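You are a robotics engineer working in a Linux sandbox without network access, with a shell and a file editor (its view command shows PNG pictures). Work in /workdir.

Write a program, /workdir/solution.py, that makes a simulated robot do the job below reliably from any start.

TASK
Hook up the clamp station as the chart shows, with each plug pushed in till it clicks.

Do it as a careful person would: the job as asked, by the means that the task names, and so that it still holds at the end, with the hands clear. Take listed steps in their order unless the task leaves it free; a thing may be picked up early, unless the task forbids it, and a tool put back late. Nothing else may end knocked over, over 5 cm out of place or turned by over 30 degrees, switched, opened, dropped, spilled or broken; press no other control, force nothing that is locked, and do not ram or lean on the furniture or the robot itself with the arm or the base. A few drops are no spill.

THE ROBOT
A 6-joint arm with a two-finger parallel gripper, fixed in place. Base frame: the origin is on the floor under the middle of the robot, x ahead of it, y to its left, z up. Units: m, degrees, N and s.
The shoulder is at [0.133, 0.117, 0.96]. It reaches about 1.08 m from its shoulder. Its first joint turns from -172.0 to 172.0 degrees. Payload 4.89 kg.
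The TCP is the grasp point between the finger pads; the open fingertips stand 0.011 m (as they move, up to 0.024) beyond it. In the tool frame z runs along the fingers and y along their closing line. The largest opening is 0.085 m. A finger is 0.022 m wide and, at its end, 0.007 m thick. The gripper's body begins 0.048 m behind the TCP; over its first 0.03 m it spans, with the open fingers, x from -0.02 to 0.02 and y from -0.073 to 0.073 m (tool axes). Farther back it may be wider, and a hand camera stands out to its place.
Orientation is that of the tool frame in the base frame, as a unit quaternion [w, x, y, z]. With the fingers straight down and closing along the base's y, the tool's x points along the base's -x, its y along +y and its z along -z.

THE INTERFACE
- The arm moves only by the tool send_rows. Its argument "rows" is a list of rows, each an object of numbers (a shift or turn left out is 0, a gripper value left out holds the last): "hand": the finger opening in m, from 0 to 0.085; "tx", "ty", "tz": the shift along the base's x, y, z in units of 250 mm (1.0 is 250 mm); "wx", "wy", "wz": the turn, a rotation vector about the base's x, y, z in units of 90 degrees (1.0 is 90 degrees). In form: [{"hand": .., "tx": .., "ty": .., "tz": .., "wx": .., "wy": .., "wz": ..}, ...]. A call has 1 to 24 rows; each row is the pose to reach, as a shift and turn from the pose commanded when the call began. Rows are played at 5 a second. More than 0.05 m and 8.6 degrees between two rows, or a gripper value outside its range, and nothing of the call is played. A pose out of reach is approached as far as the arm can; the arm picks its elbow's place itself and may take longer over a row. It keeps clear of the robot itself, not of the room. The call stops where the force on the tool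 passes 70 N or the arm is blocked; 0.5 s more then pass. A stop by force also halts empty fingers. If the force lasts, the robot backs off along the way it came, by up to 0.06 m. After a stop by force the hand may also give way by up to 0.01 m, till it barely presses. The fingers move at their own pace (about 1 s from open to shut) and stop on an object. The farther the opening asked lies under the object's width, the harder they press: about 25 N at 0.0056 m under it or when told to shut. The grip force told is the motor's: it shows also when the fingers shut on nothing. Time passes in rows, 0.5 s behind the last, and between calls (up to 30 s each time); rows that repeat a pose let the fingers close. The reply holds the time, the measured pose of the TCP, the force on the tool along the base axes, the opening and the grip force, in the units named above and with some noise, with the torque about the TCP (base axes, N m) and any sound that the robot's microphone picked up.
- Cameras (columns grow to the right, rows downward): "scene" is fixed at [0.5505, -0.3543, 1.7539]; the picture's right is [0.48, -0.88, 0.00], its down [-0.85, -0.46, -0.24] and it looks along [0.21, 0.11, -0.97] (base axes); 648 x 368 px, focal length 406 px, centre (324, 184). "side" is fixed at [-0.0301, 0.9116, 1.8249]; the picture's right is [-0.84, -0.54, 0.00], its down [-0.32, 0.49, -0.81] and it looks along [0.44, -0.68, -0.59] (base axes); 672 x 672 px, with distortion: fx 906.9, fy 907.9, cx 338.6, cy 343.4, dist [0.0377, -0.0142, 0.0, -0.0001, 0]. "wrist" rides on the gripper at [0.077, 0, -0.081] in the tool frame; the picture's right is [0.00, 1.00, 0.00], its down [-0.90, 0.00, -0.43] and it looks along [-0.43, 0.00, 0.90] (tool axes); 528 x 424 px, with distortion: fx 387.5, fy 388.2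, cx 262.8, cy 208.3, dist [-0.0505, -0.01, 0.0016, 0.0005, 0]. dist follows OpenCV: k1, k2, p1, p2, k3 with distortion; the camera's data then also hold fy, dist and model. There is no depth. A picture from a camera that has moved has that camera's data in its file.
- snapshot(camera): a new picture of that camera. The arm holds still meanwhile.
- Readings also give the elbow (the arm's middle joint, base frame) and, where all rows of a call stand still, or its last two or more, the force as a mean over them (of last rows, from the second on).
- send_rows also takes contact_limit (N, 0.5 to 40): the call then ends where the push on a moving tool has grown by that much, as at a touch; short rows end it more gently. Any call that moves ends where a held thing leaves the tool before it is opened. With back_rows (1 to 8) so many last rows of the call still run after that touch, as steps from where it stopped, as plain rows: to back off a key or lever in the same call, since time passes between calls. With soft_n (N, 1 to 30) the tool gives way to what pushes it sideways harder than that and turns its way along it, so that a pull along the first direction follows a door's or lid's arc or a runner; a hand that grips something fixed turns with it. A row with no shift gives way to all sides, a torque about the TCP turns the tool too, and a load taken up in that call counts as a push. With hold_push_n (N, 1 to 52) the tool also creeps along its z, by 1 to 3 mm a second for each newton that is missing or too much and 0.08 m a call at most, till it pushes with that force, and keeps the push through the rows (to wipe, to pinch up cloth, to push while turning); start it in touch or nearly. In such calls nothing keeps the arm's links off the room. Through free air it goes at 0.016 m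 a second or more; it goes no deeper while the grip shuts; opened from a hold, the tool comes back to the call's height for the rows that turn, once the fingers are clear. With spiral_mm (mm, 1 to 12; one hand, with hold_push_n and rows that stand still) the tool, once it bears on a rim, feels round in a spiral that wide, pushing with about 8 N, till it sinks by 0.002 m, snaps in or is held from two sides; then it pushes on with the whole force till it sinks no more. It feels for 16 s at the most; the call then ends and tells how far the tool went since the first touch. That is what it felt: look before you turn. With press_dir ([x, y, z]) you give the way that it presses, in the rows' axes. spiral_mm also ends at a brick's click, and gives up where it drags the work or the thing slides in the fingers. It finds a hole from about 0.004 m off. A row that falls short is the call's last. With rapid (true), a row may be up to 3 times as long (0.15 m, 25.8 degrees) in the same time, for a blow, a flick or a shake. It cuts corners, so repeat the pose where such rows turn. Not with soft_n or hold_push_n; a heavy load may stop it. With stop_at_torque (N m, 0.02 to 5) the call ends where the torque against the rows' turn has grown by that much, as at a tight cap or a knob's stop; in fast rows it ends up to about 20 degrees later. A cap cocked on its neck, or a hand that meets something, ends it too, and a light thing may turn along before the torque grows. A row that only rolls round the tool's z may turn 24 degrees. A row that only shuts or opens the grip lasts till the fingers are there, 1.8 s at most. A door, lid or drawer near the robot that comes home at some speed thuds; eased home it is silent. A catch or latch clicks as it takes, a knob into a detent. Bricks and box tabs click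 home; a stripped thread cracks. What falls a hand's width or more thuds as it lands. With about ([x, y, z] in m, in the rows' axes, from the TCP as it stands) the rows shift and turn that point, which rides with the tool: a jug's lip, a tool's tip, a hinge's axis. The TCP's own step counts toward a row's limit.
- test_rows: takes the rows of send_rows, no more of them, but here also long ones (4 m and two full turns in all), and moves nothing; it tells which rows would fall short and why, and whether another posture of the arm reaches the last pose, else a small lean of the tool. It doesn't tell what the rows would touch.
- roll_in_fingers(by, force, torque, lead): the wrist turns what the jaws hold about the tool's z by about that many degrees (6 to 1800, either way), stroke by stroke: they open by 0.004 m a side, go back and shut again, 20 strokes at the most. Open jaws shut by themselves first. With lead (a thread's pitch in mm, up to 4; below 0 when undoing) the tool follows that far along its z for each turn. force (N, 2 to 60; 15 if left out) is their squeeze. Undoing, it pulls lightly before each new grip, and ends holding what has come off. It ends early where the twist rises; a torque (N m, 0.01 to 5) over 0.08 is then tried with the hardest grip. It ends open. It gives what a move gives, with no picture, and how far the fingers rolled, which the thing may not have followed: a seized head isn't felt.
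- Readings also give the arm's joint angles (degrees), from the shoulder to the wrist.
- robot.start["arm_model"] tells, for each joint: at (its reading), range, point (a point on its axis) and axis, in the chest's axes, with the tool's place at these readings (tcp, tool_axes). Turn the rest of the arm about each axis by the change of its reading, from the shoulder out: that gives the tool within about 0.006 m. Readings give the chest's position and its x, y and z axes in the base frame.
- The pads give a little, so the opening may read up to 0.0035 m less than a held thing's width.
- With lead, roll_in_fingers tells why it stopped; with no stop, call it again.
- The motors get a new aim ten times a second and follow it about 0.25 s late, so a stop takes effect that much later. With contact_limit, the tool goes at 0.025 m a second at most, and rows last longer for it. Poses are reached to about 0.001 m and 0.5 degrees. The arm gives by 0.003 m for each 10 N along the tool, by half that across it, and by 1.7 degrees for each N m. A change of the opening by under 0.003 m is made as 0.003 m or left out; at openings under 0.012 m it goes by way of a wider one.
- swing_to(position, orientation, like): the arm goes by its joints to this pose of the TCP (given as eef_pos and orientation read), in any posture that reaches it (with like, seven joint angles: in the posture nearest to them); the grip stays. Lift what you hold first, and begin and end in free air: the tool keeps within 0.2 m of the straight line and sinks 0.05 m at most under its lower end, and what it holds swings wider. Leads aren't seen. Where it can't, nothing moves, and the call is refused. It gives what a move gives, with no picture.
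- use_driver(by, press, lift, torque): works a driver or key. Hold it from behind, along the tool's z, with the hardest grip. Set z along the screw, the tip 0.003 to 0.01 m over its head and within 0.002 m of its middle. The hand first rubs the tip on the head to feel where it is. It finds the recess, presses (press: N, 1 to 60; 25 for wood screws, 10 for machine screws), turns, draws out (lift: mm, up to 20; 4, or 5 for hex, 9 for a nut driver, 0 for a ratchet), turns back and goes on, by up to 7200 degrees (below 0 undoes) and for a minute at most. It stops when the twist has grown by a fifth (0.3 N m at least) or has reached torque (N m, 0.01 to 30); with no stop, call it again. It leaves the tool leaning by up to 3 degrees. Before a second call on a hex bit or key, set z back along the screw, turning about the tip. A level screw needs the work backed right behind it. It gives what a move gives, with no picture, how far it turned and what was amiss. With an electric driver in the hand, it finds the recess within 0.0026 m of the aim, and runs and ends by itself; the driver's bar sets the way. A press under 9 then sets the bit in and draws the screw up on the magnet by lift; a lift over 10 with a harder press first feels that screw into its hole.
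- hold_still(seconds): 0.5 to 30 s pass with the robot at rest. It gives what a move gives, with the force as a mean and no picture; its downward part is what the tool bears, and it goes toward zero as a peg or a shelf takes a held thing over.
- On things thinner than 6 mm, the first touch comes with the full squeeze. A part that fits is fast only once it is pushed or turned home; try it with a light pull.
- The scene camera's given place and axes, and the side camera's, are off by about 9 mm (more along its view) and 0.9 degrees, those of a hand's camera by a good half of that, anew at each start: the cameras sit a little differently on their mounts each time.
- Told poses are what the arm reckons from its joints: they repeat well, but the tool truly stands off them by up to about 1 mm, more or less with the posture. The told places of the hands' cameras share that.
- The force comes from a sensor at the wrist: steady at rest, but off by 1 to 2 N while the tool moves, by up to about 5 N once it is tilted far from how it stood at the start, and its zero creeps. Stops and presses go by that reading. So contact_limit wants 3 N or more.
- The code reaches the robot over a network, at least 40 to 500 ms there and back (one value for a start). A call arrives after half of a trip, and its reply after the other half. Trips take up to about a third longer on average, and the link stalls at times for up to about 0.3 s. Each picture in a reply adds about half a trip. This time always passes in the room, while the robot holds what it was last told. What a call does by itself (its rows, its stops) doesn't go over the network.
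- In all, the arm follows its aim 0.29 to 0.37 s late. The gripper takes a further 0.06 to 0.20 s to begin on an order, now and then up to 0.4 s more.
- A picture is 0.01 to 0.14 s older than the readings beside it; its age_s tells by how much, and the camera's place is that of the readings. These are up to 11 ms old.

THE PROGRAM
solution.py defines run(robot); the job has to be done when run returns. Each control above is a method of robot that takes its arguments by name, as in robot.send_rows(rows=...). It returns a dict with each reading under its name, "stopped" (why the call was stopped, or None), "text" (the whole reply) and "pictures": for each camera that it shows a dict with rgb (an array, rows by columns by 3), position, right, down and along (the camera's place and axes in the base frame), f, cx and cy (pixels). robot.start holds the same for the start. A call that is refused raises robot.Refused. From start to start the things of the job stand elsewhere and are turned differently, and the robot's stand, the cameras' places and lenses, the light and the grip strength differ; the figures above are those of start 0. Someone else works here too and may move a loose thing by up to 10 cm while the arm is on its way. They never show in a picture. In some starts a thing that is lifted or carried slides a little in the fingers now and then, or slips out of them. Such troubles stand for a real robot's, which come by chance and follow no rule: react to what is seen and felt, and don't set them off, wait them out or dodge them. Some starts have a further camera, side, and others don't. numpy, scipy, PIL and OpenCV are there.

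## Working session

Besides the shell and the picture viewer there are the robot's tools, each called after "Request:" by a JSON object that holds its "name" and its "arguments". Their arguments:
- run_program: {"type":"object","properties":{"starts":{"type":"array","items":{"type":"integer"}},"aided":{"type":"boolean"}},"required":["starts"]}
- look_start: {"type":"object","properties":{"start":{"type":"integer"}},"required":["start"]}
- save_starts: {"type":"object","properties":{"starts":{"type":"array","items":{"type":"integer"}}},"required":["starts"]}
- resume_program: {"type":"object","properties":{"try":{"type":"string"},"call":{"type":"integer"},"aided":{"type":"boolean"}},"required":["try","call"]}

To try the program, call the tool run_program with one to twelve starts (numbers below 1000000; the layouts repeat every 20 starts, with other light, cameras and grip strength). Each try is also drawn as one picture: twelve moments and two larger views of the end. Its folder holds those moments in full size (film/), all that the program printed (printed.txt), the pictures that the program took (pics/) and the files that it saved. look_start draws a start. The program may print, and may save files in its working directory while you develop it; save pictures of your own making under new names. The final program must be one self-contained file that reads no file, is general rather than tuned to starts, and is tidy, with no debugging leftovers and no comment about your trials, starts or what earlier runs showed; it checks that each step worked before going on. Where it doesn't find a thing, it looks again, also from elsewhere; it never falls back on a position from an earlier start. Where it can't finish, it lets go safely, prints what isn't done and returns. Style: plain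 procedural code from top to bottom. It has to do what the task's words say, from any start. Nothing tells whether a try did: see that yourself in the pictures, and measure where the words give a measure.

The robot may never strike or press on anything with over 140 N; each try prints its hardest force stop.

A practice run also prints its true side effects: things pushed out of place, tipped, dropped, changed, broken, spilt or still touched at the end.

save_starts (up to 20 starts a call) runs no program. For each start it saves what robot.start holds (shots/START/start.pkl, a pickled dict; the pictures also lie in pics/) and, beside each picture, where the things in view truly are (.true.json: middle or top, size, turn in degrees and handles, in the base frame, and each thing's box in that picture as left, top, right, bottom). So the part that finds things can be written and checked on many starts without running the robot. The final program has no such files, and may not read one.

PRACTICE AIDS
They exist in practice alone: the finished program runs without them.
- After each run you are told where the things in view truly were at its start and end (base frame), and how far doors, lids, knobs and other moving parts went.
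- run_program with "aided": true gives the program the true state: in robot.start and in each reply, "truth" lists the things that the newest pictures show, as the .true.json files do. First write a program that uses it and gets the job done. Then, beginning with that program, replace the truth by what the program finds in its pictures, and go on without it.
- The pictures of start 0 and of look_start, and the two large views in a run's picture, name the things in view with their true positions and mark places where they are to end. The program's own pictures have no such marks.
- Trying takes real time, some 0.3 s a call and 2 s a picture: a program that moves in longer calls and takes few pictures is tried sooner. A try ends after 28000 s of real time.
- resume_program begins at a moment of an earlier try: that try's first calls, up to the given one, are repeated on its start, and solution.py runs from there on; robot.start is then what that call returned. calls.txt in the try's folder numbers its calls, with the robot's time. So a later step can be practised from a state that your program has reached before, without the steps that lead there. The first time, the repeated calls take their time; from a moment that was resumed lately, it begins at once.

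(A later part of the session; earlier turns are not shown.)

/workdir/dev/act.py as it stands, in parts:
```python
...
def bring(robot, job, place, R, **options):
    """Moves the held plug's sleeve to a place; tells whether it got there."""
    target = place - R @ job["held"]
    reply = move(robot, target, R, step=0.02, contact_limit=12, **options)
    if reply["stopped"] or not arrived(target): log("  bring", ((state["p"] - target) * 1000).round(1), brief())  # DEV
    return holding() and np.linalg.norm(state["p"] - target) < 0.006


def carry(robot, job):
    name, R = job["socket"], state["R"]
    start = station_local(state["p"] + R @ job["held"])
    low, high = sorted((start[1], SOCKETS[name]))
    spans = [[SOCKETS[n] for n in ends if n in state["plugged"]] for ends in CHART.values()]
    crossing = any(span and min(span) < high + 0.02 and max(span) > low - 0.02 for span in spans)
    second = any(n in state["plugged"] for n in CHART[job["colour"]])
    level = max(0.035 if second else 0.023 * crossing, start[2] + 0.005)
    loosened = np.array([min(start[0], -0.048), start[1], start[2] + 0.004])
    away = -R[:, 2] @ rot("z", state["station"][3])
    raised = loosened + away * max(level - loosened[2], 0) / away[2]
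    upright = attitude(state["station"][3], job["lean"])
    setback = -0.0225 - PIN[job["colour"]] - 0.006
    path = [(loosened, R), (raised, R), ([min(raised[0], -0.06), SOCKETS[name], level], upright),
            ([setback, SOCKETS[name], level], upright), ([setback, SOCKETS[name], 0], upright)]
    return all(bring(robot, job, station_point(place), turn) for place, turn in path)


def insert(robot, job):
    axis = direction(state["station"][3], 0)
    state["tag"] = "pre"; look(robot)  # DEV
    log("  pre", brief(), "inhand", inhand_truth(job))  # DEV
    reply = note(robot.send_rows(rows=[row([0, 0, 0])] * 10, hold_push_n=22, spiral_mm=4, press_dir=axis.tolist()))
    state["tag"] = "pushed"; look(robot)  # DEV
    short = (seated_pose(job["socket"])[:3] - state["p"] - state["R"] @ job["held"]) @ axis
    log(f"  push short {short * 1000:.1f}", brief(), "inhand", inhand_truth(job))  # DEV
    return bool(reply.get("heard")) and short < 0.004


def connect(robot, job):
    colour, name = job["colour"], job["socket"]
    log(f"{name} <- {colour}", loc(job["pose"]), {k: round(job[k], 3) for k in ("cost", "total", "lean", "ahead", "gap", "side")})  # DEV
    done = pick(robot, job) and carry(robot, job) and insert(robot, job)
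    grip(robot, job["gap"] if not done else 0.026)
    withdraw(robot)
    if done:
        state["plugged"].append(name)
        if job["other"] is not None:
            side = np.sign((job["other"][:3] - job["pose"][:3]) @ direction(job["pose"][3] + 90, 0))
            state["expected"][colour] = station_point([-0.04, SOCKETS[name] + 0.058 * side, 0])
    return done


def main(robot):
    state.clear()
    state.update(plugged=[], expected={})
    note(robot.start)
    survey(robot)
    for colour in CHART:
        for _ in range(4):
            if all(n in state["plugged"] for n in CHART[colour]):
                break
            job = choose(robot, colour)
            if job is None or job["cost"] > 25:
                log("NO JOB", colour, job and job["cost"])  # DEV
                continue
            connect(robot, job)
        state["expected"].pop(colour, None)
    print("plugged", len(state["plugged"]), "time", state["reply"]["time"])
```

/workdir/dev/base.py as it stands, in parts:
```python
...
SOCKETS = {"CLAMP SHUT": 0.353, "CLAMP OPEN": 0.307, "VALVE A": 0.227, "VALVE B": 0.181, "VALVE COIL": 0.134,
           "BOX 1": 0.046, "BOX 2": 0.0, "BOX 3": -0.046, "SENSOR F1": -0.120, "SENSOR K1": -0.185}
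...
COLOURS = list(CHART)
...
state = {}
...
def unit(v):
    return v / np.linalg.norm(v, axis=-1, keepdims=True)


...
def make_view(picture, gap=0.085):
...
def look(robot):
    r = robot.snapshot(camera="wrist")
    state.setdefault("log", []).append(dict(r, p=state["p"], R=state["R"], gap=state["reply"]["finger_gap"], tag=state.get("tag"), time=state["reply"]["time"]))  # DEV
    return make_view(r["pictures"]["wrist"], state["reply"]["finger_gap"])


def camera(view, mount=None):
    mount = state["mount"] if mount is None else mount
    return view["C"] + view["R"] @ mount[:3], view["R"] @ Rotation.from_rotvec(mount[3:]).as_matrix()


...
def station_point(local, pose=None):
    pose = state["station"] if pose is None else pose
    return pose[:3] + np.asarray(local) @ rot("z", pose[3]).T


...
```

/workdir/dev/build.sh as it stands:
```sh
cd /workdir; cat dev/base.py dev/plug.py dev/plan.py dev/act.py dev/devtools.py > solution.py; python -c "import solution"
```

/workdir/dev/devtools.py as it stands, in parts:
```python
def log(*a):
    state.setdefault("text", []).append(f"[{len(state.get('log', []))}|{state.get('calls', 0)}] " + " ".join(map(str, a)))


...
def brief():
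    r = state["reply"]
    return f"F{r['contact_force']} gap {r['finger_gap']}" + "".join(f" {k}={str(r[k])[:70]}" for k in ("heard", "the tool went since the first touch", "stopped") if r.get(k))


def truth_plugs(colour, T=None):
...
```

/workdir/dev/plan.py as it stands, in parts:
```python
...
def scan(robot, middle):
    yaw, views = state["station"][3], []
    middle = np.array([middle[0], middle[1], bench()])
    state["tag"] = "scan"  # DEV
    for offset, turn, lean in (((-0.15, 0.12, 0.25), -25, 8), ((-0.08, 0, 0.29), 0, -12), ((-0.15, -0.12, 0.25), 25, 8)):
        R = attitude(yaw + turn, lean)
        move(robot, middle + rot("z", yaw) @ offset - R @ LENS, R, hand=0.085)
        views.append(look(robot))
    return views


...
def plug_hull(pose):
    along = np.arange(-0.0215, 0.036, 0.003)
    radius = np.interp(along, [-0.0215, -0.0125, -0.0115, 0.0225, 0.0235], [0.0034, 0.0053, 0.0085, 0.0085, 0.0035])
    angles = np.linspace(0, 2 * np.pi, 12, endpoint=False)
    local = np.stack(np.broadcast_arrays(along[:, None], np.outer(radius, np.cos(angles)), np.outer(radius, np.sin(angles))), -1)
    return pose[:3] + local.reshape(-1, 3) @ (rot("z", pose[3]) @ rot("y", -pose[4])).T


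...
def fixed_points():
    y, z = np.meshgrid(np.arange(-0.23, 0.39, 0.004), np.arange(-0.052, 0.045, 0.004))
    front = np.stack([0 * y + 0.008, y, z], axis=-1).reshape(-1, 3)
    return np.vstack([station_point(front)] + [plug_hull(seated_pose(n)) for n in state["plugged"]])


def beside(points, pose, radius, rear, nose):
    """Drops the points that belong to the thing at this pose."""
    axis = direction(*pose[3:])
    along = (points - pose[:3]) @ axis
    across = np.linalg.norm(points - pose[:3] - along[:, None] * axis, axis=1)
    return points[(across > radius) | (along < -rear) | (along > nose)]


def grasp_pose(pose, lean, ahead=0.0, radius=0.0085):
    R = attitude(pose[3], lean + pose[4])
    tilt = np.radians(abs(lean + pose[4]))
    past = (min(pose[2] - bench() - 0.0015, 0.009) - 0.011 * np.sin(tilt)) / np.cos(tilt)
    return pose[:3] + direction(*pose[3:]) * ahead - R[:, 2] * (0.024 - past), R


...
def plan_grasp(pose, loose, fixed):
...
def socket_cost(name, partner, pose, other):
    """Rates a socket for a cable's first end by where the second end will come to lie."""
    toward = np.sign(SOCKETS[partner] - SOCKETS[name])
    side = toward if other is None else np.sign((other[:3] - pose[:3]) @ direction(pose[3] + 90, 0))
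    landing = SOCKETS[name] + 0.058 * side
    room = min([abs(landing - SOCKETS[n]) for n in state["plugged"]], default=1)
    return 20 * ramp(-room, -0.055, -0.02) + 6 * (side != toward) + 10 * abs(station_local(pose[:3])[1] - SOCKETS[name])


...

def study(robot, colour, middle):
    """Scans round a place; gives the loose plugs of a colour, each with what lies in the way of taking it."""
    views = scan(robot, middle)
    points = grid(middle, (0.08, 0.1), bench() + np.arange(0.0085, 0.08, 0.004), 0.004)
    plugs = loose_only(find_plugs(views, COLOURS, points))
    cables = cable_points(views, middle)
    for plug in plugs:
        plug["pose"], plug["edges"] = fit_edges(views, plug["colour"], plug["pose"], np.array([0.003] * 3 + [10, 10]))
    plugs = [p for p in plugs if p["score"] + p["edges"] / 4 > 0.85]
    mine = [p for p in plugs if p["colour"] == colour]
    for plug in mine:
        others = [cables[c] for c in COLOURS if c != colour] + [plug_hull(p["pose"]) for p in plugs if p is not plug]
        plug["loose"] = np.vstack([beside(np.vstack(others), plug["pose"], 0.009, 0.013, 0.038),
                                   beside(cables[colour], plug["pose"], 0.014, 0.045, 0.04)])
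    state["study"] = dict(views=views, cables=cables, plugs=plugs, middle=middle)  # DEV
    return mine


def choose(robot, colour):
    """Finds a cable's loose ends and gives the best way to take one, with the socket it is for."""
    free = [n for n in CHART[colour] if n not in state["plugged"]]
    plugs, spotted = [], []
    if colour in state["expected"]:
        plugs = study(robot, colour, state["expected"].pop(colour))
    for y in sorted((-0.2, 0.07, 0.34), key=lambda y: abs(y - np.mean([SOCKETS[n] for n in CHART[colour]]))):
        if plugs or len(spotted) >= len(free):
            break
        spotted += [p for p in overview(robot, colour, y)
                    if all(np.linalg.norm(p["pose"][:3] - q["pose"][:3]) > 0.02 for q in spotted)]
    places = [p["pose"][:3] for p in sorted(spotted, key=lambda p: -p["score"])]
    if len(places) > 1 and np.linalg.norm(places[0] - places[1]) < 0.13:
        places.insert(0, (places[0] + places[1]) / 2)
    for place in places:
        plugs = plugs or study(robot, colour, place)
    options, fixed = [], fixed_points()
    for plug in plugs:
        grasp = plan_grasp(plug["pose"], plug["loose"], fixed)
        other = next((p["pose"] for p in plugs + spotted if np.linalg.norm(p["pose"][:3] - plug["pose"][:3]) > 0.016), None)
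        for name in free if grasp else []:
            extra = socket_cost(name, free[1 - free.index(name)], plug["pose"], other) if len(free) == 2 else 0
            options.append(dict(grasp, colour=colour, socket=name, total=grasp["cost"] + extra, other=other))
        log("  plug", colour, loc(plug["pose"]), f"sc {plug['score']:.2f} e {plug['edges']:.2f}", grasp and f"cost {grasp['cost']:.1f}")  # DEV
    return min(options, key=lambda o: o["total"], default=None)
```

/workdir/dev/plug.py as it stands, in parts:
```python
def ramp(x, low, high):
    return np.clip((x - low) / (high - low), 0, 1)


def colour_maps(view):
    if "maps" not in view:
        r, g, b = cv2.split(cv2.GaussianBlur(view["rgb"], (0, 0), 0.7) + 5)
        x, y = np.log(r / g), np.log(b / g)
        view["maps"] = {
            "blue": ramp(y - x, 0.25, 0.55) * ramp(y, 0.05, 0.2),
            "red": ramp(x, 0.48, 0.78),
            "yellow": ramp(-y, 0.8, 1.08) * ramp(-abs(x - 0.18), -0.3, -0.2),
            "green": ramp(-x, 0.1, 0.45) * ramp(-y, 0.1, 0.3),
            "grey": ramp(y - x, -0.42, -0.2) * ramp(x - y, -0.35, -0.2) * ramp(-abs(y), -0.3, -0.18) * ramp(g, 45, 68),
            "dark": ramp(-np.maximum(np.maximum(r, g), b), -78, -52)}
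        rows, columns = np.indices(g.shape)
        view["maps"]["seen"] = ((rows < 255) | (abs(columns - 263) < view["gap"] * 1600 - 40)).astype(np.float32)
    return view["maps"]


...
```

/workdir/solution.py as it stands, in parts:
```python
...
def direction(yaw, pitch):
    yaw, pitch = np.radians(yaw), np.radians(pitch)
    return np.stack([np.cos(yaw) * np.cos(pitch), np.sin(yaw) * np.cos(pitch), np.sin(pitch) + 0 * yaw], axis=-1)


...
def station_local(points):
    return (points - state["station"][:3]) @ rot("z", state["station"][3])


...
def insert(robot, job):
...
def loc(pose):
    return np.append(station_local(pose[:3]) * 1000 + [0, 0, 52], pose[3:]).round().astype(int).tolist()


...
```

```bash
cd /workdir; cut -c1-230 runs/008_start0/log.txt; echo; cut -c1-200 runs/008_start2/log.txt | head -30
```

```text
[10|20] survey 38 0.36 0.88 [-0.004   0.0014  0.0029  0.011   0.0008 -0.0009] [ 0.8355 -0.2742  0.793   0.0055]
[14|28]   plug red [-120, 161, 9, 16, -1] sc 1.00 e 0.94 cost 29.9
[14|28]   plug red [-140, 230, 8, 16, -1] sc 0.99 e 0.91 cost 18.4
[14|28] CLAMP SHUT <- red [-140, 230, 8, 16, -1] {'cost': np.float64(18.427), 'total': np.float64(19.653), 'lean': 10, 'ahead': 0.004, 'gap': 0.034, 'side': 0}
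[15|31]   hover sc 1.00 e 0.94 d [-0.2  0.3  0.1 -0.3  0.4] err [0.5, 1.5, 1.5, 0.2, -1.0]
[15|33]   down [-0.4  0.4  0. ] F[0.6, 0.4, 0.4] gap 0.0336
[16|35]   grip F[0.4, 0.4, 0.8] gap 0.0168 inhand [1.1, -0.1, 0.7, 0.0, -0.8]
[17|41]   pre F[0.0, 0.7, -0.5] gap 0.0168 inhand [1.6, 0.4, 0.8, -0.1, 1.1]
[18|43]   push short -0.8 F[-1.5, 0.0, 0.0] gap 0.0168 heard=snap the tool went since the first touch=[0.0116, 0.0003, 0.0012] stopped=stopped in row 10: it sank and bears again, or is held from two sides; inhand [1.3, 0.1, 2.0, 0
[21|52]   plug red [-28, 270, 8, -9, 0] sc 1.00 e 0.99 cost 33.2
[21|52] NO JOB red 33.23065503234469
[25|60]   plug red [-28, 270, 9, -9, 0] sc 1.00 e 1.00 cost 31.3
[25|60] NO JOB red 31.34971350824609
[29|68]   plug red [-28, 270, 9, -9, 0] sc 1.00 e 1.00 cost 30.8
[29|68] NO JOB red 30.84766537446016
[35|80]   plug blue [-83, 417, 9, -32, 2] sc 1.00 e 0.93 cost 32.8
[35|80]   plug blue [-121, 355, 8, -32, -1] sc 0.85 e 0.72 cost 29.1
[35|80] NO JOB blue 29.12160316113588
[39|88]   plug blue [-84, 416, 9, -32, 0] sc 0.99 e 0.89 cost 29.1
[39|88]   plug blue [-122, 355, 9, -32, 0] sc 0.84 e 0.74 cost 25.7
[39|88] NO JOB blue 25.74672187411328
[45|100]   plug blue [-83, 417, 9, -31, 1] sc 1.00 e 1.00 cost 32.3
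[45|100]   plug blue [-121, 355, 9, -32, 0] sc 0.85 e 0.74 cost 30.8
[45|100] NO JOB blue 30.804803604561858
[49|108]   plug blue [-84, 417, 9, -32, 0] sc 0.99 e 0.91 cost 31.3
[49|108]   plug blue [-121, 355, 9, -32, 0] sc 0.85 e 0.74 cost 23.9
[49|108] VALVE A <- blue [-121, 355, 9, -32, 0] {'cost': np.float64(23.871), 'total': np.float64(25.153), 'lean': 10, 'ahead': 0.004, 'gap': 0.028, 'side': -0.002}
[50|111]   hover sc 0.87 e 0.79 d [ 0.   0.4 -0.   0.2 -0.3] err [1.5, 1.5, 1.8, -0.5, -0.5]
[50|113]   down [0.8 0.7 0. ] F[-0.2, 0.5, -0.4] gap 0.0276
[51|115]   grip F[0.5, 0.8, -0.2] gap 0.0168 inhand [-0.7, 0.6, 0.8, -0.3, -0.3]
[51|118]   bring [ 1.1 39.8  0.2] F[3.7, 6.1, -3.1] gap 0.0168 stopped=stopped in row 6: the force on the tool changed by as much as was aske
[55|129]   plug grey [-43, 37, 9, -2, 0] sc 0.98 e 0.93 cost 13.4
[55|129]   plug grey [-41, 109, 9, -2, 0] sc 0.98 e 0.92 cost 5.0
[55|129] VALVE COIL <- grey [-41, 109, 9, -2, 0] {'cost': np.float64(5.036), 'total': np.float64(5.284), 'lean': 10, 'ahead': 0.004, 'gap': 0.034, 'side': 0}
[56|132]   hover sc 0.98 e 0.98 d [-0.3  0.4  0.  -0.2  0.3] err [0.1, 1.1, 0.9, -0.3, -0.2]
[56|134]   down [ 0.1  0.3 -0.4] F[-0.2, 0.4, 0.3] gap 0.0344
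[57|136]   grip F[0.1, 0.5, 0.6] gap 0.0168 inhand [0.2, 0.3, 0.6, -0.3, -0.0]
[58|142]   pre F[-0.1, 0.8, -0.3] gap 0.0168 inhand [1.2, 0.1, 1.1, -0.2, -0.0]
[59|144]   push short -0.5 F[-2.1, -0.3, -1.2] gap 0.0168 heard=snap the tool went since the first touch=[0.0098, 0.0002, 0.001] stopped=stopped in row 10: it sank and bears again, or is held from two sides; inhand [1.3, 0.0, 1.4,
[62|153]   plug grey [-25, 90, 9, 11, -1] sc 0.99 e 0.98 cost 36.5
[62|153] NO JOB grey 36.5182213726186
[66|161]   plug grey [-25, 90, 9, 11, 0] sc 0.98 e 0.96 cost 36.1
[66|161] NO JOB grey 36.144425204035045
[70|169]   plug grey [-25, 90, 9, 11, -1] sc 0.98 e 0.96 cost 36.1
[70|169] NO JOB grey 36.059856442628174
[74|177]   plug yellow [-106, -103, 9, 4, -1] sc 1.00 e 0.96 cost 25.6
[74|177]   plug yellow [-110, -31, 8, 4, -1] sc 0.99 e 0.93 cost 11.4
[74|177] BOX 1 <- yellow [-110, -31, 8, 4, -1] {'cost': np.float64(11.448), 'total': np.float64(12.218), 'lean': 10, 'ahead': 0.004, 'gap': 0.034, 'side': 0}
[75|180]   hover sc 1.00 e 1.00 d [-0.2  0.3  0.1 -0.1  0.4] err [0.7, 1.6, 1.4, -0.4, -0.8]
[75|182]   down [-0.3 -0.3 -0.2] F[-0.1, 0.3, -0.1] gap 0.0336
[76|184]   grip F[0.0, 0.2, 0.3] gap 0.0168 inhand [0.4, 0.3, 0.3, -0.4, -0.7]
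[77|190]   pre F[-0.3, 0.5, -0.2] gap 0.0168 inhand [0.5, -0.2, 0.1, 0.2, 0.9]
[78|192]   push short -0.6 F[-1.6, -0.6, 0.5] gap 0.0168 heard=snap the tool went since the first touch=[0.0102, 0.0, 0.0007] stopped=stopped in row 10: it sank and bears again, or is held from two sides; inhand [1.4, -0.3, 1.8, 0
[81|201]   plug yellow [-23, -80, 8, -24, 0] sc 0.95 e 0.63 cost 0.0
[81|201] SENSOR F1 <- yellow [-23, -80, 8, -24, 0] {'cost': np.float64(0.0), 'total': np.float64(0.0), 'lean': 15, 'ahead': 0, 'gap': 0.034, 'side': 0}
[82|204]   hover sc 1.00 e 1.00 d [-0.2 -0.1  0.  -0.2  0.9] err [1.3, 0.8, 1.1, 0.2, 1.1]
[82|206]   down [-0.6  0.1  0.3] F[-0.2, 0.7, 0.2] gap 0.0344
[83|208]   grip F[-0.4, 0.5, 0.3] gap 0.0164 inhand [0.8, -0.1, 1.3, 0.1, 1.4]
[84|214]   pre F[0.3, 1.3, 0.2] gap 0.0164 inhand [0.1, -0.1, 4.3, 0.5, -1.9]
[85|216]   push short -0.1 F[-2.3, -0.2, 0.7] gap 0.0164 heard=snap the tool went since the first touch=[0.0141, -0.0014, 0.0043] stopped=stopped in row 10: it sank and bears again, or is held from two sides; inhand [1.0, -0.7, 3.
[89|227]   plug green [-87, -256, 9, 0, -2] sc 1.00 e 0.95 cost 22.1
[89|227]   plug green [-87, -184, 9, 0, -1] sc 0.99 e 0.92 cost 9.0
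[89|227] SENSOR K1 <- green [-87, -184, 9, 0, -1] {'cost': np.float64(9.041), 'total': np.float64(15.05), 'lean': 10, 'ahead': 0, 'gap': 0.034, 'side': 0}
[90|230]   hover sc 1.00 e 1.00 d [-0.3  0.2 -0.  -0.3  0.3] err [0.4, 1.0, 1.6, -0.1, -0.6]
[90|232]   down [0.3 0.3 0.1] F[0.0, 0.2, 0.6] gap 0.0336
[91|234]   grip F[-0.2, 0.4, 0.3] gap 0.0168 inhand [0.8, -0.0, 0.9, 0.7, -0.7]
[92|240]   pre F[-0.3, 0.4, -0.1] gap 0.0168 inhand [0.9, 0.4, 0.9, 0.0, -0.2]
[93|242]   push short -0.3 F[-1.7, -0.3, -0.3] gap 0.0168 heard=snap the tool went since the first touch=[0.0098, 0.0001, 0.0015] stopped=stopped in row 10: it sank and bears again, or is held from two sides; inhand [1.1, -0.1, 1.
[96|251]   plug green [-24, -205, 8, 19, -1] sc 0.98 e 0.83 cost 37.0
[96|251] NO JOB green 36.95954805904048
[100|259]   plug green [-24, -205, 8, 19, -1] sc 0.98 e 0.91 cost 62.6
[100|259] NO JOB green 62.594061899824666
[104|267]   plug green [-25, -205, 8, 19, -1] sc 0.98 e 0.90 cost 63.3
[104|267] NO JOB green 63.27491357972994

[10|20] survey 38 0.26 0.61 [-0.0001  0.0026 -0.0007 -0.0033 -0.004   0.0009] [ 0.7845 -0.2752  0.7919 -0.013 ]
[14|28]   plug red [-73, 195, 9, 17, -1] sc 1.00 e 0.95 cost 31.0
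[14|28]   plug red [-94, 264, 9, 17, -1] sc 0.99 e 0.95 cost 31.1
[14|28] NO JOB red 31.026763229662418
[18|36]   plug red [-73, 195, 8, 17, -1] sc 1.00 e 0.94 cost 32.0
[18|36]   plug red [-94, 264, 8, 17, -1] sc 0.99 e 0.96 cost 33.0
[18|36] NO JOB red 31.975829505143732
[22|44]   plug red [-73, 195, 8, 17, -1] sc 1.00 e 0.95 cost 29.1
[22|44]   plug red [-94, 264, 8, 17, -1] sc 0.99 e 0.92 cost 31.0
[22|44] NO JOB red 29.140713634035073
[26|52]   plug red [-73, 195, 8, 17, -1] sc 1.00 e 0.96 cost 32.2
[26|52]   plug red [-94, 264, 8, 17, -2] sc 0.99 e 0.95 cost 32.3
[26|52] NO JOB red 32.219638808442305
[30|60]   plug blue [-198, 307, 9, -29, 0] sc 1.00 e 0.96 cost 30.5
[30|60]   plug blue [-163, 370, 9, -29, 0] sc 0.99 e 0.93 cost 31.6
[30|60] NO JOB blue 30.47609928931821
[34|68]   plug blue [-198, 307, 9, -29, 0] sc 1.00 e 0.96 cost 31.5
[34|68]   plug blue [-163, 370, 8, -29, -1] sc 0.99 e 0.93 cost 32.1
[34|68] NO JOB blue 31.473952080395442
[38|76]   plug blue [-198, 307, 9, -29, 0] sc 1.00 e 0.97 cost 32.6
[38|76]   plug blue [-163, 370, 8, -29, 0] sc 1.00 e 0.93 cost 32.5
[38|76] NO JOB blue 32.49989770993355
[42|84]   plug blue [-198, 307, 9, -29, 0] sc 1.00 e 0.96 cost 32.3
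[42|84]   plug blue [-163, 370, 9, -29, -1] sc 1.00 e 0.93 cost 32.6
[42|84] NO JOB blue 32.30350218451732
[46|92]   plug grey [-127, 28, 8, -6, -1] sc 0.97 e 0.95 cost 32.6
[46|92]   plug grey [-120, 100, 8, -6, -1] sc 0.97 e 0.92 cost 29.8
[46|92] NO JOB grey 29.780676101639575
[50|100]   plug grey [-128, 28, 9, -6, -1] sc 0.97 e 0.94 cost 29.7
[50|100]   plug grey [-120, 100, 8, -6, -1] sc 0.97 e 0.93 cost 24.8
```

```bash
cd /workdir; python - <<'EOF'
s=open('dev/plan.py').read()
s=s.replace('''def study(robot, colour, middle):
    """Scans round a place; gives the loose plugs of a colour, each with what lies in the way of taking it."""
    views = scan(robot, middle)
''','''def study(views, colour, middle):
    """Gives the loose plugs of a colour round a place, each with what lies in the way of taking it."""
''')
s=s.replace('''        plugs = study(robot, colour, state["expected"].pop(colour))''','''        place = state["expected"].pop(colour)
        plugs = study(scan(robot, place), colour, place)''')
s=s.replace("study(robot, colour, place)","study(scan(robot, place), colour, place)")
s=s.replace('''    state["tag"] = "scan"  # DEV
''','''    state["tag"] = "scan"; state["extra"] = dict(middle=middle, plugged=list(state["plugged"]))  # DEV
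''')
open('dev/plan.py','w').write(s)
s=open('dev/base.py').read()
s=s.replace('tag=state.get("tag"),','tag=state.get("tag"), extra=state.get("extra"),')
open('dev/base.py','w').write(s)
EOF
sh dev/build.sh
cat > dev/off.py <<'EOF'
import sys,pickle,cv2,numpy as np
sys.path.insert(0,'/workdir')
import solution as S
from solution import *
def load(run):
    D=pickle.load(open(f'/workdir/runs/{run}/snaps.pkl','rb'))
    state.clear(); state.update(mount=D['mount'],station=D['station'],plugged=[],expected={})
    return D['log']
def view(L,i):
    make_view(L[max(0,i-1)]['pictures']['wrist'])
    return make_view(L[i]['pictures']['wrist'],L[i]['gap'])
BGR=dict(red=(0,0,255),blue=(255,80,0),grey=(140,140,140),yellow=(0,220,255),green=(0,180,0))
def draw_map(cables,plugs,middle):
    im=np.full((424,528,3),255,np.uint8)
    m=station_local(middle)
    def px(p):
        l=station_local(p); return np.stack([264+(l[...,1]-m[1])*2000, 200+(l[...,0]-m[0])*1400],-1).astype(int), np.stack([264+(l[...,1]-m[1])*2000, 420-(l[...,2]+0.052)*1400],-1).astype(int)
    for c,P in cables.items():
        for q in px(P):
            for u,v in q: cv2.circle(im,(int(u),int(v)),1,BGR[c],-1)
    for p in plugs:
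        a=direction(*p['pose'][3:]); q=px(np.array([p['pose'][:3]-a*.02,p['pose'][:3]+a*.035]))
        for r in q: cv2.arrowedLine(im,tuple(map(int,r[0])),tuple(map(int,r[1])),(0,0,0),1)
    return im
def show_scan(L,i,colour,middle=None):
    V=[view(L,k) for k in range(i,i+3)]
    ex=L[i].get('extra')
    if ex: middle=ex['middle']; state['plugged']=ex['plugged']
    P=study(V,colour,middle)
    for p in P:
        g=plan_grasp(p['pose'],p['loose'],fixed_points())
        print(i,colour,loc(p['pose']),round(p['score'],2),round(p['edges'],2),g and {k:round(float(g[k]),3) for k in ('cost','lean','gap','ahead','side')})
    st=state['study']
    return np.hstack([np.clip(v['rgb'][:,:,::-1],0,255).astype(np.uint8) for v in V]+[draw_map(st['cables'],st['plugs'],middle)])
EOF
cat > dev/t1.py <<'EOF'
from off import *
L=load('008_start0')
ims=[show_scan(L,11,'red',station_point([-.13,.195,-.052])),show_scan(L,59,'grey',station_point([-.04,.076,-.052]))]
L=load('008_start2')
ims+=[show_scan(L,11,'red',station_point([-.083,.23,-.052]))]
cv2.imwrite('/workdir/v/a.png',cv2.resize(np.vstack(ims),None,fx=.8,fy=.8,interpolation=cv2.INTER_AREA))
EOF
cd dev; time python t1.py
```

```text
11 red [-120, 161, 9, 16, -1] 1.0 0.94 {'cost': 30.75, 'lean': 10.0, 'gap': 0.034, 'ahead': 0.0, 'side': 0.0}
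11 red [-140, 230, 8, 16, -1] 0.99 0.91 {'cost': 19.78, 'lean': 10.0, 'gap': 0.034, 'ahead': 0.004, 'side': 0.0}
59 grey [-25, 90, 9, 11, -1] 0.99 0.98 {'cost': 35.718, 'lean': 30.0, 'gap': 0.034, 'ahead': 0.0, 'side': 0.0}
59 grey [-23, 134, 53, 0, -2] 0.87 0.5 {'cost': 0.0, 'lean': 15.0, 'gap': 0.034, 'ahead': 0.0, 'side': 0.0}
11 red [-73, 195, 9, 17, -1] 1.0 0.95 {'cost': 31.613, 'lean': 10.0, 'gap': 0.034, 'ahead': 0.0, 'side': 0.0}
11 red [-94, 264, 9, 17, -1] 0.99 0.94 {'cost': 31.592, 'lean': 10.0, 'gap': 0.034, 'ahead': 0.0, 'side': 0.0}
real	0m3.981s
user	0m3.807s
sys	0m0.423s
```

View /workdir/v/a.png

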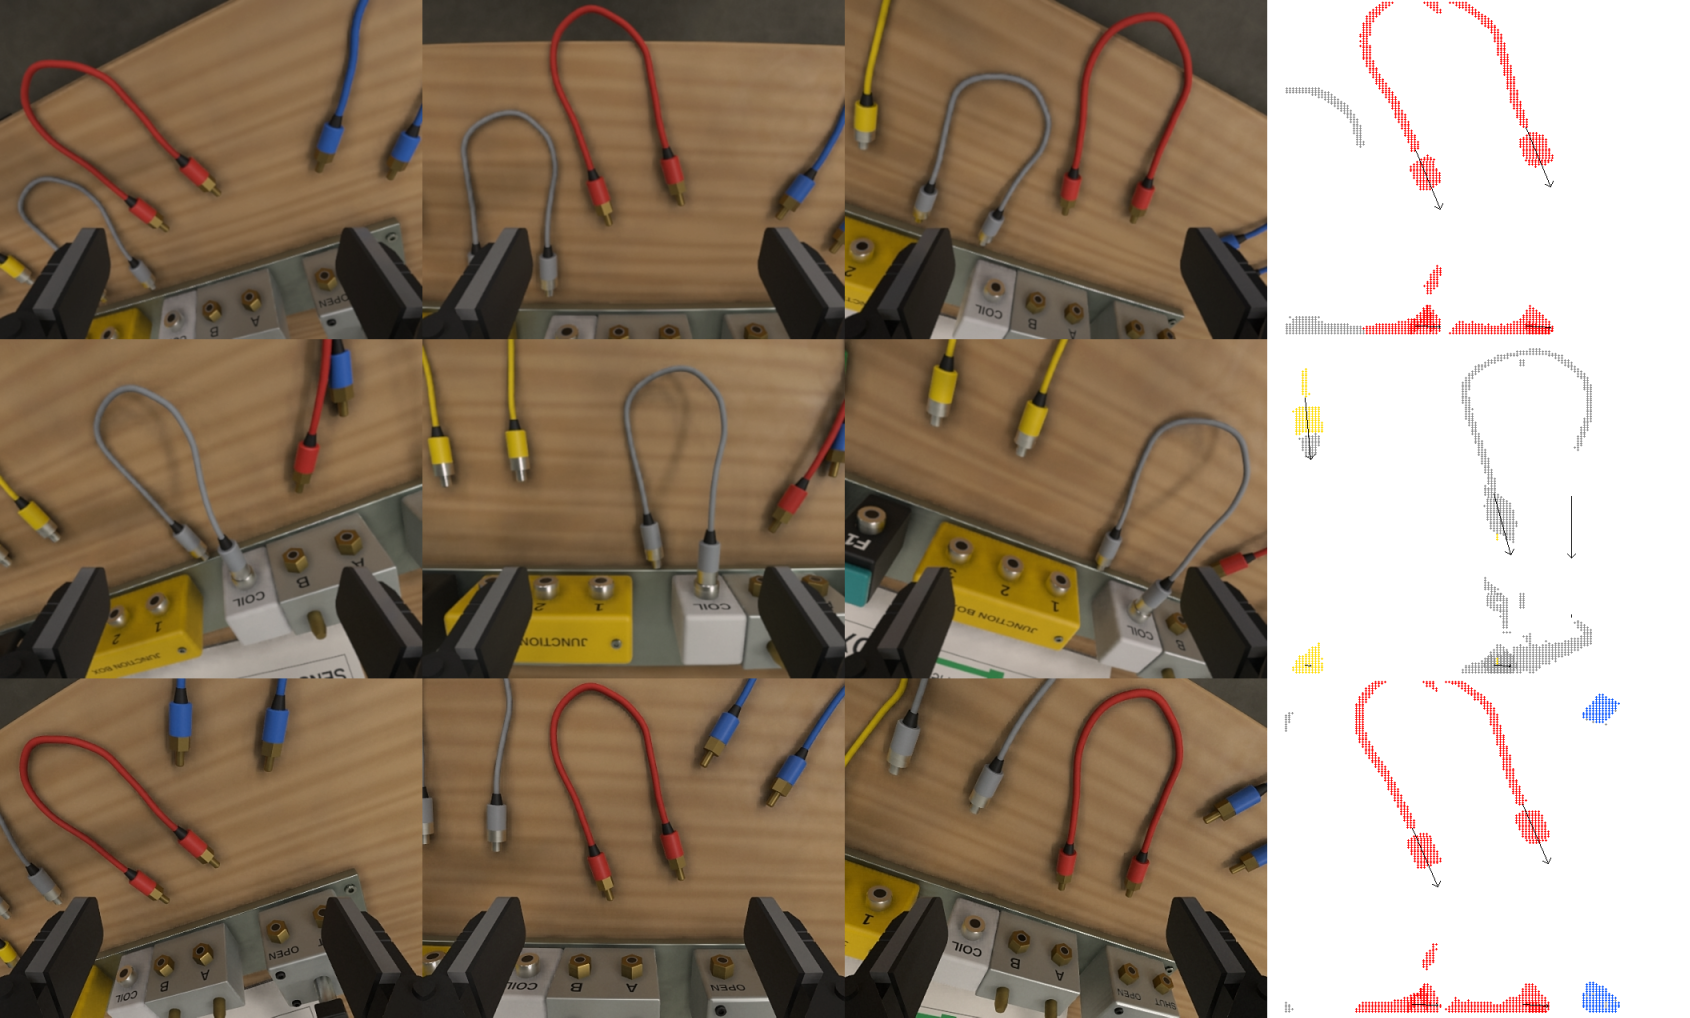

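```bash
cd /workdir; python - <<'EOF'
s=open('dev/plan.py').read()
s=s.replace('(((-0.15, 0.12, 0.25), -25, 8), ((-0.08, 0, 0.29), 0, -12), ((-0.15, -0.12, 0.25), 25, 8))','(((-0.17, 0.12, 0.25), -25, 14), ((-0.04, 0, 0.3), 0, -17), ((-0.17, -0.12, 0.25), 25, 14))')
a=s.index('def beside'); b=s.index('def grasp_pose')
s=s[:a]+'''def unexplained(points, views, pose, radius, rear, nose):
    """Drops the points that lie in line with the rod at this pose in every view."""
    axis, apart = direction(*pose[3:]), np.zeros(len(points), bool)
    for view in views:
        sight = unit(points - camera(view)[0])
        offset = points - pose[:3]
        offset -= sight * (offset * sight).sum(axis=1, keepdims=True)
        slanted = axis - sight * (sight @ axis)[:, None]
        along = np.clip((offset * slanted).sum(axis=1) / (slanted ** 2).sum(axis=1), -rear, nose)
        apart |= np.linalg.norm(offset - slanted * along[:, None], axis=1) > radius
    return points[apart]


'''+s[b:]
a=s.index('    mine = [p for p in plugs if p["colour"] == colour]'); b=s.index('    state["study"]')
s=s[:a]+'''    for plug in plugs:
        cables = {c: unexplained(cables[c], views, plug["pose"], 0.0115, 0.012, 0.027) for c in COLOURS}
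    mine = [p for p in plugs if p["colour"] == colour]
    for plug in mine:
        plug["loose"] = np.vstack([unexplained(cables[colour], views, plug["pose"], 0.009, 0.04, 0)]
                                  + [cables[c] for c in COLOURS if c != colour]
                                  + [plug_hull(p["pose"]) for p in plugs if p is not plug])
'''+s[b:]
s=s.replace('''    landing = SOCKETS[name] + 0.058 * side
    room = min([abs(landing - SOCKETS[n]) for n in state["plugged"]], default=1)
    return 20 * ramp(-room, -0.055, -0.02)''','''    gap = min([g for n in state["plugged"] for g in [(SOCKETS[n] - SOCKETS[name]) * side] if g > 0], default=1)
    return 60 * ramp(-gap, -0.12, -0.07) + 2 * (gap < 0.15)''')
open('dev/plan.py','w').write(s)
s=open('dev/plug.py').read()
s=s.replace('((rows < 255) | (abs(columns - 263) < view["gap"] * 1600 - 40))','((rows < 240 + view["gap"] * 400) | (abs(columns - 263) < view["gap"] * 1600 - 32))')
open('dev/plug.py','w').write(s)
s=open('dev/act.py').read()
a=s.index('    path = [(loosened, R)'); b=s.index('def insert')
s=s[:a]+'''    y = SOCKETS[name]
    path = [(loosened, R), (raised, R), ([min(raised[0], -0.06), y, level], upright), ([setback, y, level], upright)]
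    if not second:
        path += [([x, y, -0.012], upright) for x in (setback, setback - 0.035, setback, setback - 0.035, setback)]
    path.append(([setback, y, 0], upright))
    for k, (place, turn) in enumerate(path):
        if not bring(robot, job, station_point(place), turn):
            return False
        if not second and k > 1: log("   partner", [loc(t) for t in truth_plugs(job["colour"], robot.snapshot(camera="side" if "side" in robot.start["pictures"] else "scene")["truth"])])  # DEV
    return True


'''+s[b:]
s=s.replace("{k: round(job[k], 3) for","{k: round(float(job[k]), 3) for")
s=s.replace('''                log("NO JOB", colour, job and job["cost"])  # DEV
                continue''','''                log("NO JOB", colour, job and job["cost"])  # DEV
                break''')
open('dev/act.py','w').write(s)
s=open('dev/devtools.py').read()
s=s.replace('str(r[k])[:70]','str(r[k])[:60]').replace('''f" {k}={''','''f" {k[:7]}={''')
open('dev/devtools.py','w').write(s)
EOF
sh dev/build.sh; cd dev; python t1.py
```

```text
11 red [-120, 161, 9, 16, -1] 1.0 0.98 {'cost': 0.0, 'lean': 15.0, 'gap': 0.034, 'ahead': 0.0, 'side': 0.0}
11 red [-140, 230, 9, 16, -1] 1.0 0.99 {'cost': 0.0, 'lean': 15.0, 'gap': 0.034, 'ahead': 0.0, 'side': 0.0}
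59 grey [-25, 90, 9, 11, -1] 0.99 0.98 {'cost': 12.058, 'lean': 30.0, 'gap': 0.034, 'ahead': -0.004, 'side': 0.0}
59 grey [-22, 134, 53, 0, -2] 0.89 0.56 {'cost': 0.0, 'lean': 15.0, 'gap': 0.034, 'ahead': 0.0, 'side': 0.0}
11 red [-73, 195, 9, 17, -1] 1.0 0.96 {'cost': 0.0, 'lean': 15.0, 'gap': 0.034, 'ahead': 0.0, 'side': 0.0}
11 red [-94, 264, 9, 17, -1] 1.0 0.98 {'cost': 0.0, 'lean': 15.0, 'gap': 0.034, 'ahead': 0.0, 'side': 0.0}
```

Request:
{"name": "run_program", "arguments": {"starts": [0,2,3,5], "aided": true}}

```text
start 0: the program ran to its end; ended at 614 s after 342 calls; force stops 0; side effects: none; picture: runs/009_start0/film.png
truly, at the start (base frame, m): blue hose middle [0.653, 0.159, 0.744]; blue plug middle [0.757, 0.137, 0.748], turned -122.0 degrees; blue plug middle [0.719, 0.076, 0.748], turned -121.0 degrees; red hose middle [0.615, -0.106, 0.744]; red plug middle [0.702, -0.043, 0.748], turned -74.0 degrees; red plug middle [0.722, -0.112, 0.748], turned -73.0 degrees; grey lead middle [0.699, -0.199, 0.744]; grey plug middle [0.8, -0.166, 0.748], turned -92.0 degrees; grey plug middle [0.797, -0.238, 0.748], turned -92.0 degrees; yellow lead middle [0.633, -0.348, 0.744]; yellow plug middle [0.73, -0.306, 0.748], turned -86.0 degrees; yellow plug middle [0.735, -0.378, 0.748], turned -86.0 degrees; green lead middle [0.655, -0.495, 0.744]; green plug middle [0.754, -0.459, 0.748], turned -90.0 degrees; green plug middle [0.754, -0.531, 0.748], turned -90.0 degrees
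truly, at the end (base frame, m): blue hose middle [0.717, -0.009, 0.777]; blue plug middle [0.82, 0.032, 0.792], turned -90.0 degrees; blue plug middle [0.813, -0.05, 0.79], turned -87.0 degrees; red hose middle [0.723, -0.07, 0.763]; red plug middle [0.817, -0.087, 0.748], turned -122.0 degrees; red plug middle [0.82, -0.094, 0.792], turned -90.0 degrees; grey lead middle [0.724, -0.16, 0.765]; grey plug middle [0.818, -0.141, 0.792], turned -90.0 degrees; grey plug middle [0.741, -0.075, 0.749], turned -1.0 degrees; yellow lead middle [0.735, -0.376, 0.763]; yellow plug middle [0.796, -0.452, 0.749], turned -155.0 degrees; yellow plug middle [0.818, -0.395, 0.792], turned -90.0 degrees; green lead middle [0.735, -0.386, 0.778]; green plug middle [0.818, -0.46, 0.792], turned -90.0 degrees; green plug middle [0.818, -0.321, 0.793], turned -90.0 degrees; station chart middle [1.085, -0.284, 0.873], turned -93.0 degrees
plugged 6 time 613.8
cpu 15 pics 88

start 2: the program ran to its end; ended at 522 s after 327 calls; force stops 0; side effects: none; picture: runs/009_start2/film.png
truly, at the start (base frame, m): blue hose middle [0.523, 0.109, 0.742]; blue plug middle [0.628, 0.091, 0.748], turned -119.0 degrees; blue plug middle [0.594, 0.028, 0.749], turned -119.0 degrees; red hose middle [0.612, -0.073, 0.744]; red plug middle [0.698, -0.009, 0.748], turned -73.0 degrees; red plug middle [0.719, -0.078, 0.748], turned -73.0 degrees; grey lead middle [0.568, -0.201, 0.744]; grey plug middle [0.67, -0.175, 0.748], turned -96.0 degrees; grey plug middle [0.663, -0.247, 0.748], turned -96.0 degrees; yellow lead middle [0.635, -0.308, 0.744]; yellow plug middle [0.741, -0.305, 0.748], turned -108.0 degrees; yellow plug middle [0.718, -0.373, 0.748], turned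 -108.0 degrees; green lead middle [0.571, -0.478, 0.744]; green plug middle [0.662, -0.424, 0.748], turned -79.0 degrees; green plug middle [0.675, -0.495, 0.748], turned -79.0 degrees
truly, at the end (base frame, m): blue hose middle [0.67, -0.008, 0.781]; blue plug middle [0.77, 0.032, 0.792], turned -90.0 degrees; blue plug middle [0.77, -0.048, 0.792], turned -90.0 degrees; red hose middle [0.68, -0.069, 0.762]; red plug middle [0.77, -0.107, 0.748], turned -132.0 degrees; red plug middle [0.77, -0.094, 0.792], turned -90.0 degrees; grey lead middle [0.674, -0.207, 0.776]; grey plug middle [0.768, -0.141, 0.792], turned -90.0 degrees; grey plug middle [0.768, -0.275, 0.792], turned -90.0 degrees; yellow lead middle [0.676, -0.313, 0.777]; yellow plug middle [0.769, -0.229, 0.792], turned -90.0 degrees; yellow plug middle [0.768, -0.395, 0.791], turned -90.0 degrees; green lead middle [0.685, -0.467, 0.76]; green plug middle [0.768, -0.46, 0.792], turned -90.0 degrees; green plug middle [0.76, -0.396, 0.749], turned -39.0 degrees
plugged 8 time 521.9
cpu 13 pics 87

start 3: the program ran to its end; ended at 388 s after 271 calls; force stops 0; side effects: none; picture: runs/009_start3/film.png
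truly, at the start (base frame, m): blue hose middle [0.514, 0.129, 0.744]; blue plug middle [0.621, 0.138, 0.748], turned -105.0 degrees; blue plug middle [0.602, 0.068, 0.748], turned -105.0 degrees; red hose middle [0.469, -0.03, 0.744]; red plug middle [0.573, -0.002, 0.748], turned -95.0 degrees; red plug middle [0.567, -0.074, 0.748], turned -95.0 degrees; grey lead middle [0.512, -0.124, 0.744]; grey plug middle [0.617, -0.122, 0.748], turned -109.0 degrees; grey plug middle [0.594, -0.19, 0.748], turned -109.0 degrees; yellow lead middle [0.517, -0.274, 0.744]; yellow plug middle [0.622, -0.262, 0.748], turned -104.0 degrees; yellow plug middle [0.605, -0.332, 0.748], turned -104.0 degrees; green lead middle [0.515, -0.421, 0.744]; green plug middle [0.621, -0.423, 0.748], turned -111.0 degrees; green plug middle [0.595, -0.49, 0.748], turned -111.0 degrees
truly, at the end (base frame, m): blue hose middle [0.571, 0.028, 0.763]; blue plug middle [0.666, 0.019, 0.748], turned -116.0 degrees; blue plug middle [0.67, 0.002, 0.792], turned -90.0 degrees; red hose middle [0.577, -0.018, 0.763]; red plug middle [0.669, -0.047, 0.748], turned -129.0 degrees; red plug middle [0.67, -0.044, 0.792], turned -90.0 degrees; grey lead middle [0.574, -0.115, 0.762]; grey plug middle [0.668, -0.091, 0.792], turned -90.0 degrees; grey plug middle [0.629, -0.054, 0.748], turned -25.0 degrees; yellow lead middle [0.576, -0.264, 0.78]; yellow plug middle [0.668, -0.179, 0.793], turned -89.0 degrees; yellow plug middle [0.668, -0.345, 0.792], turned -90.0 degrees; green lead middle [0.586, -0.419, 0.76]; green plug middle [0.668, -0.41, 0.792], turned -90.0 degrees; green plug middle [0.665, -0.353, 0.749], turned -43.0 degrees
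plugged 6 time 387.5
cpu 12 pics 73

start 5: the program ran to its end; ended at 433 s after 281 calls; force stops 0; side effects: none; picture: runs/009_start5/film.png
truly, at the start (base frame, m): blue hose middle [0.582, 0.235, 0.744]; blue plug middle [0.686, 0.259, 0.748], turned -96.0 degrees; blue plug middle [0.678, 0.188, 0.748], turned -96.0 degrees; red hose middle [0.653, 0.064, 0.744]; red plug middle [0.753, 0.101, 0.748], turned -90.0 degrees; red plug middle [0.754, 0.029, 0.748], turned -90.0 degrees; grey lead middle [0.639, -0.054, 0.744]; grey plug middle [0.741, -0.027, 0.748], turned -95.0 degrees; grey plug middle [0.734, -0.099, 0.748], turned -95.0 degrees; yellow lead middle [0.645, -0.187, 0.744]; yellow plug middle [0.748, -0.165, 0.748], turned -98.0 degrees; yellow plug middle [0.738, -0.236, 0.748], turned -98.0 degrees; green lead middle [0.646, -0.321, 0.744]; green plug middle [0.747, -0.29, 0.748], turned -93.0 degrees; green plug middle [0.744, -0.362, 0.748], turned -93.0 degrees
truly, at the end (base frame, m): blue hose middle [0.72, 0.143, 0.78]; blue plug middle [0.82, 0.182, 0.792], turned -90.0 degrees; blue plug middle [0.82, 0.102, 0.792], turned -90.0 degrees; red hose middle [0.726, 0.143, 0.781]; red plug middle [0.82, 0.228, 0.792], turned -89.0 degrees; red plug middle [0.82, 0.057, 0.792], turned -92.0 degrees; grey lead middle [0.716, -0.105, 0.767]; grey plug middle [0.786, -0.147, 0.749], turned -138.0 degrees; grey plug middle [0.818, -0.125, 0.793], turned -90.0 degrees; yellow lead middle [0.726, -0.222, 0.761]; yellow plug middle [0.817, -0.246, 0.748], turned -121.0 degrees; yellow plug middle [0.819, -0.245, 0.792], turned -90.0 degrees; green lead middle [0.727, -0.329, 0.764]; green plug middle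 [0.818, -0.31, 0.793], turned -90.0 degrees; green plug middle [0.809, -0.283, 0.749], turned -45.0 degrees
plugged 7 time 432.8
cpu 12 pics 73
```

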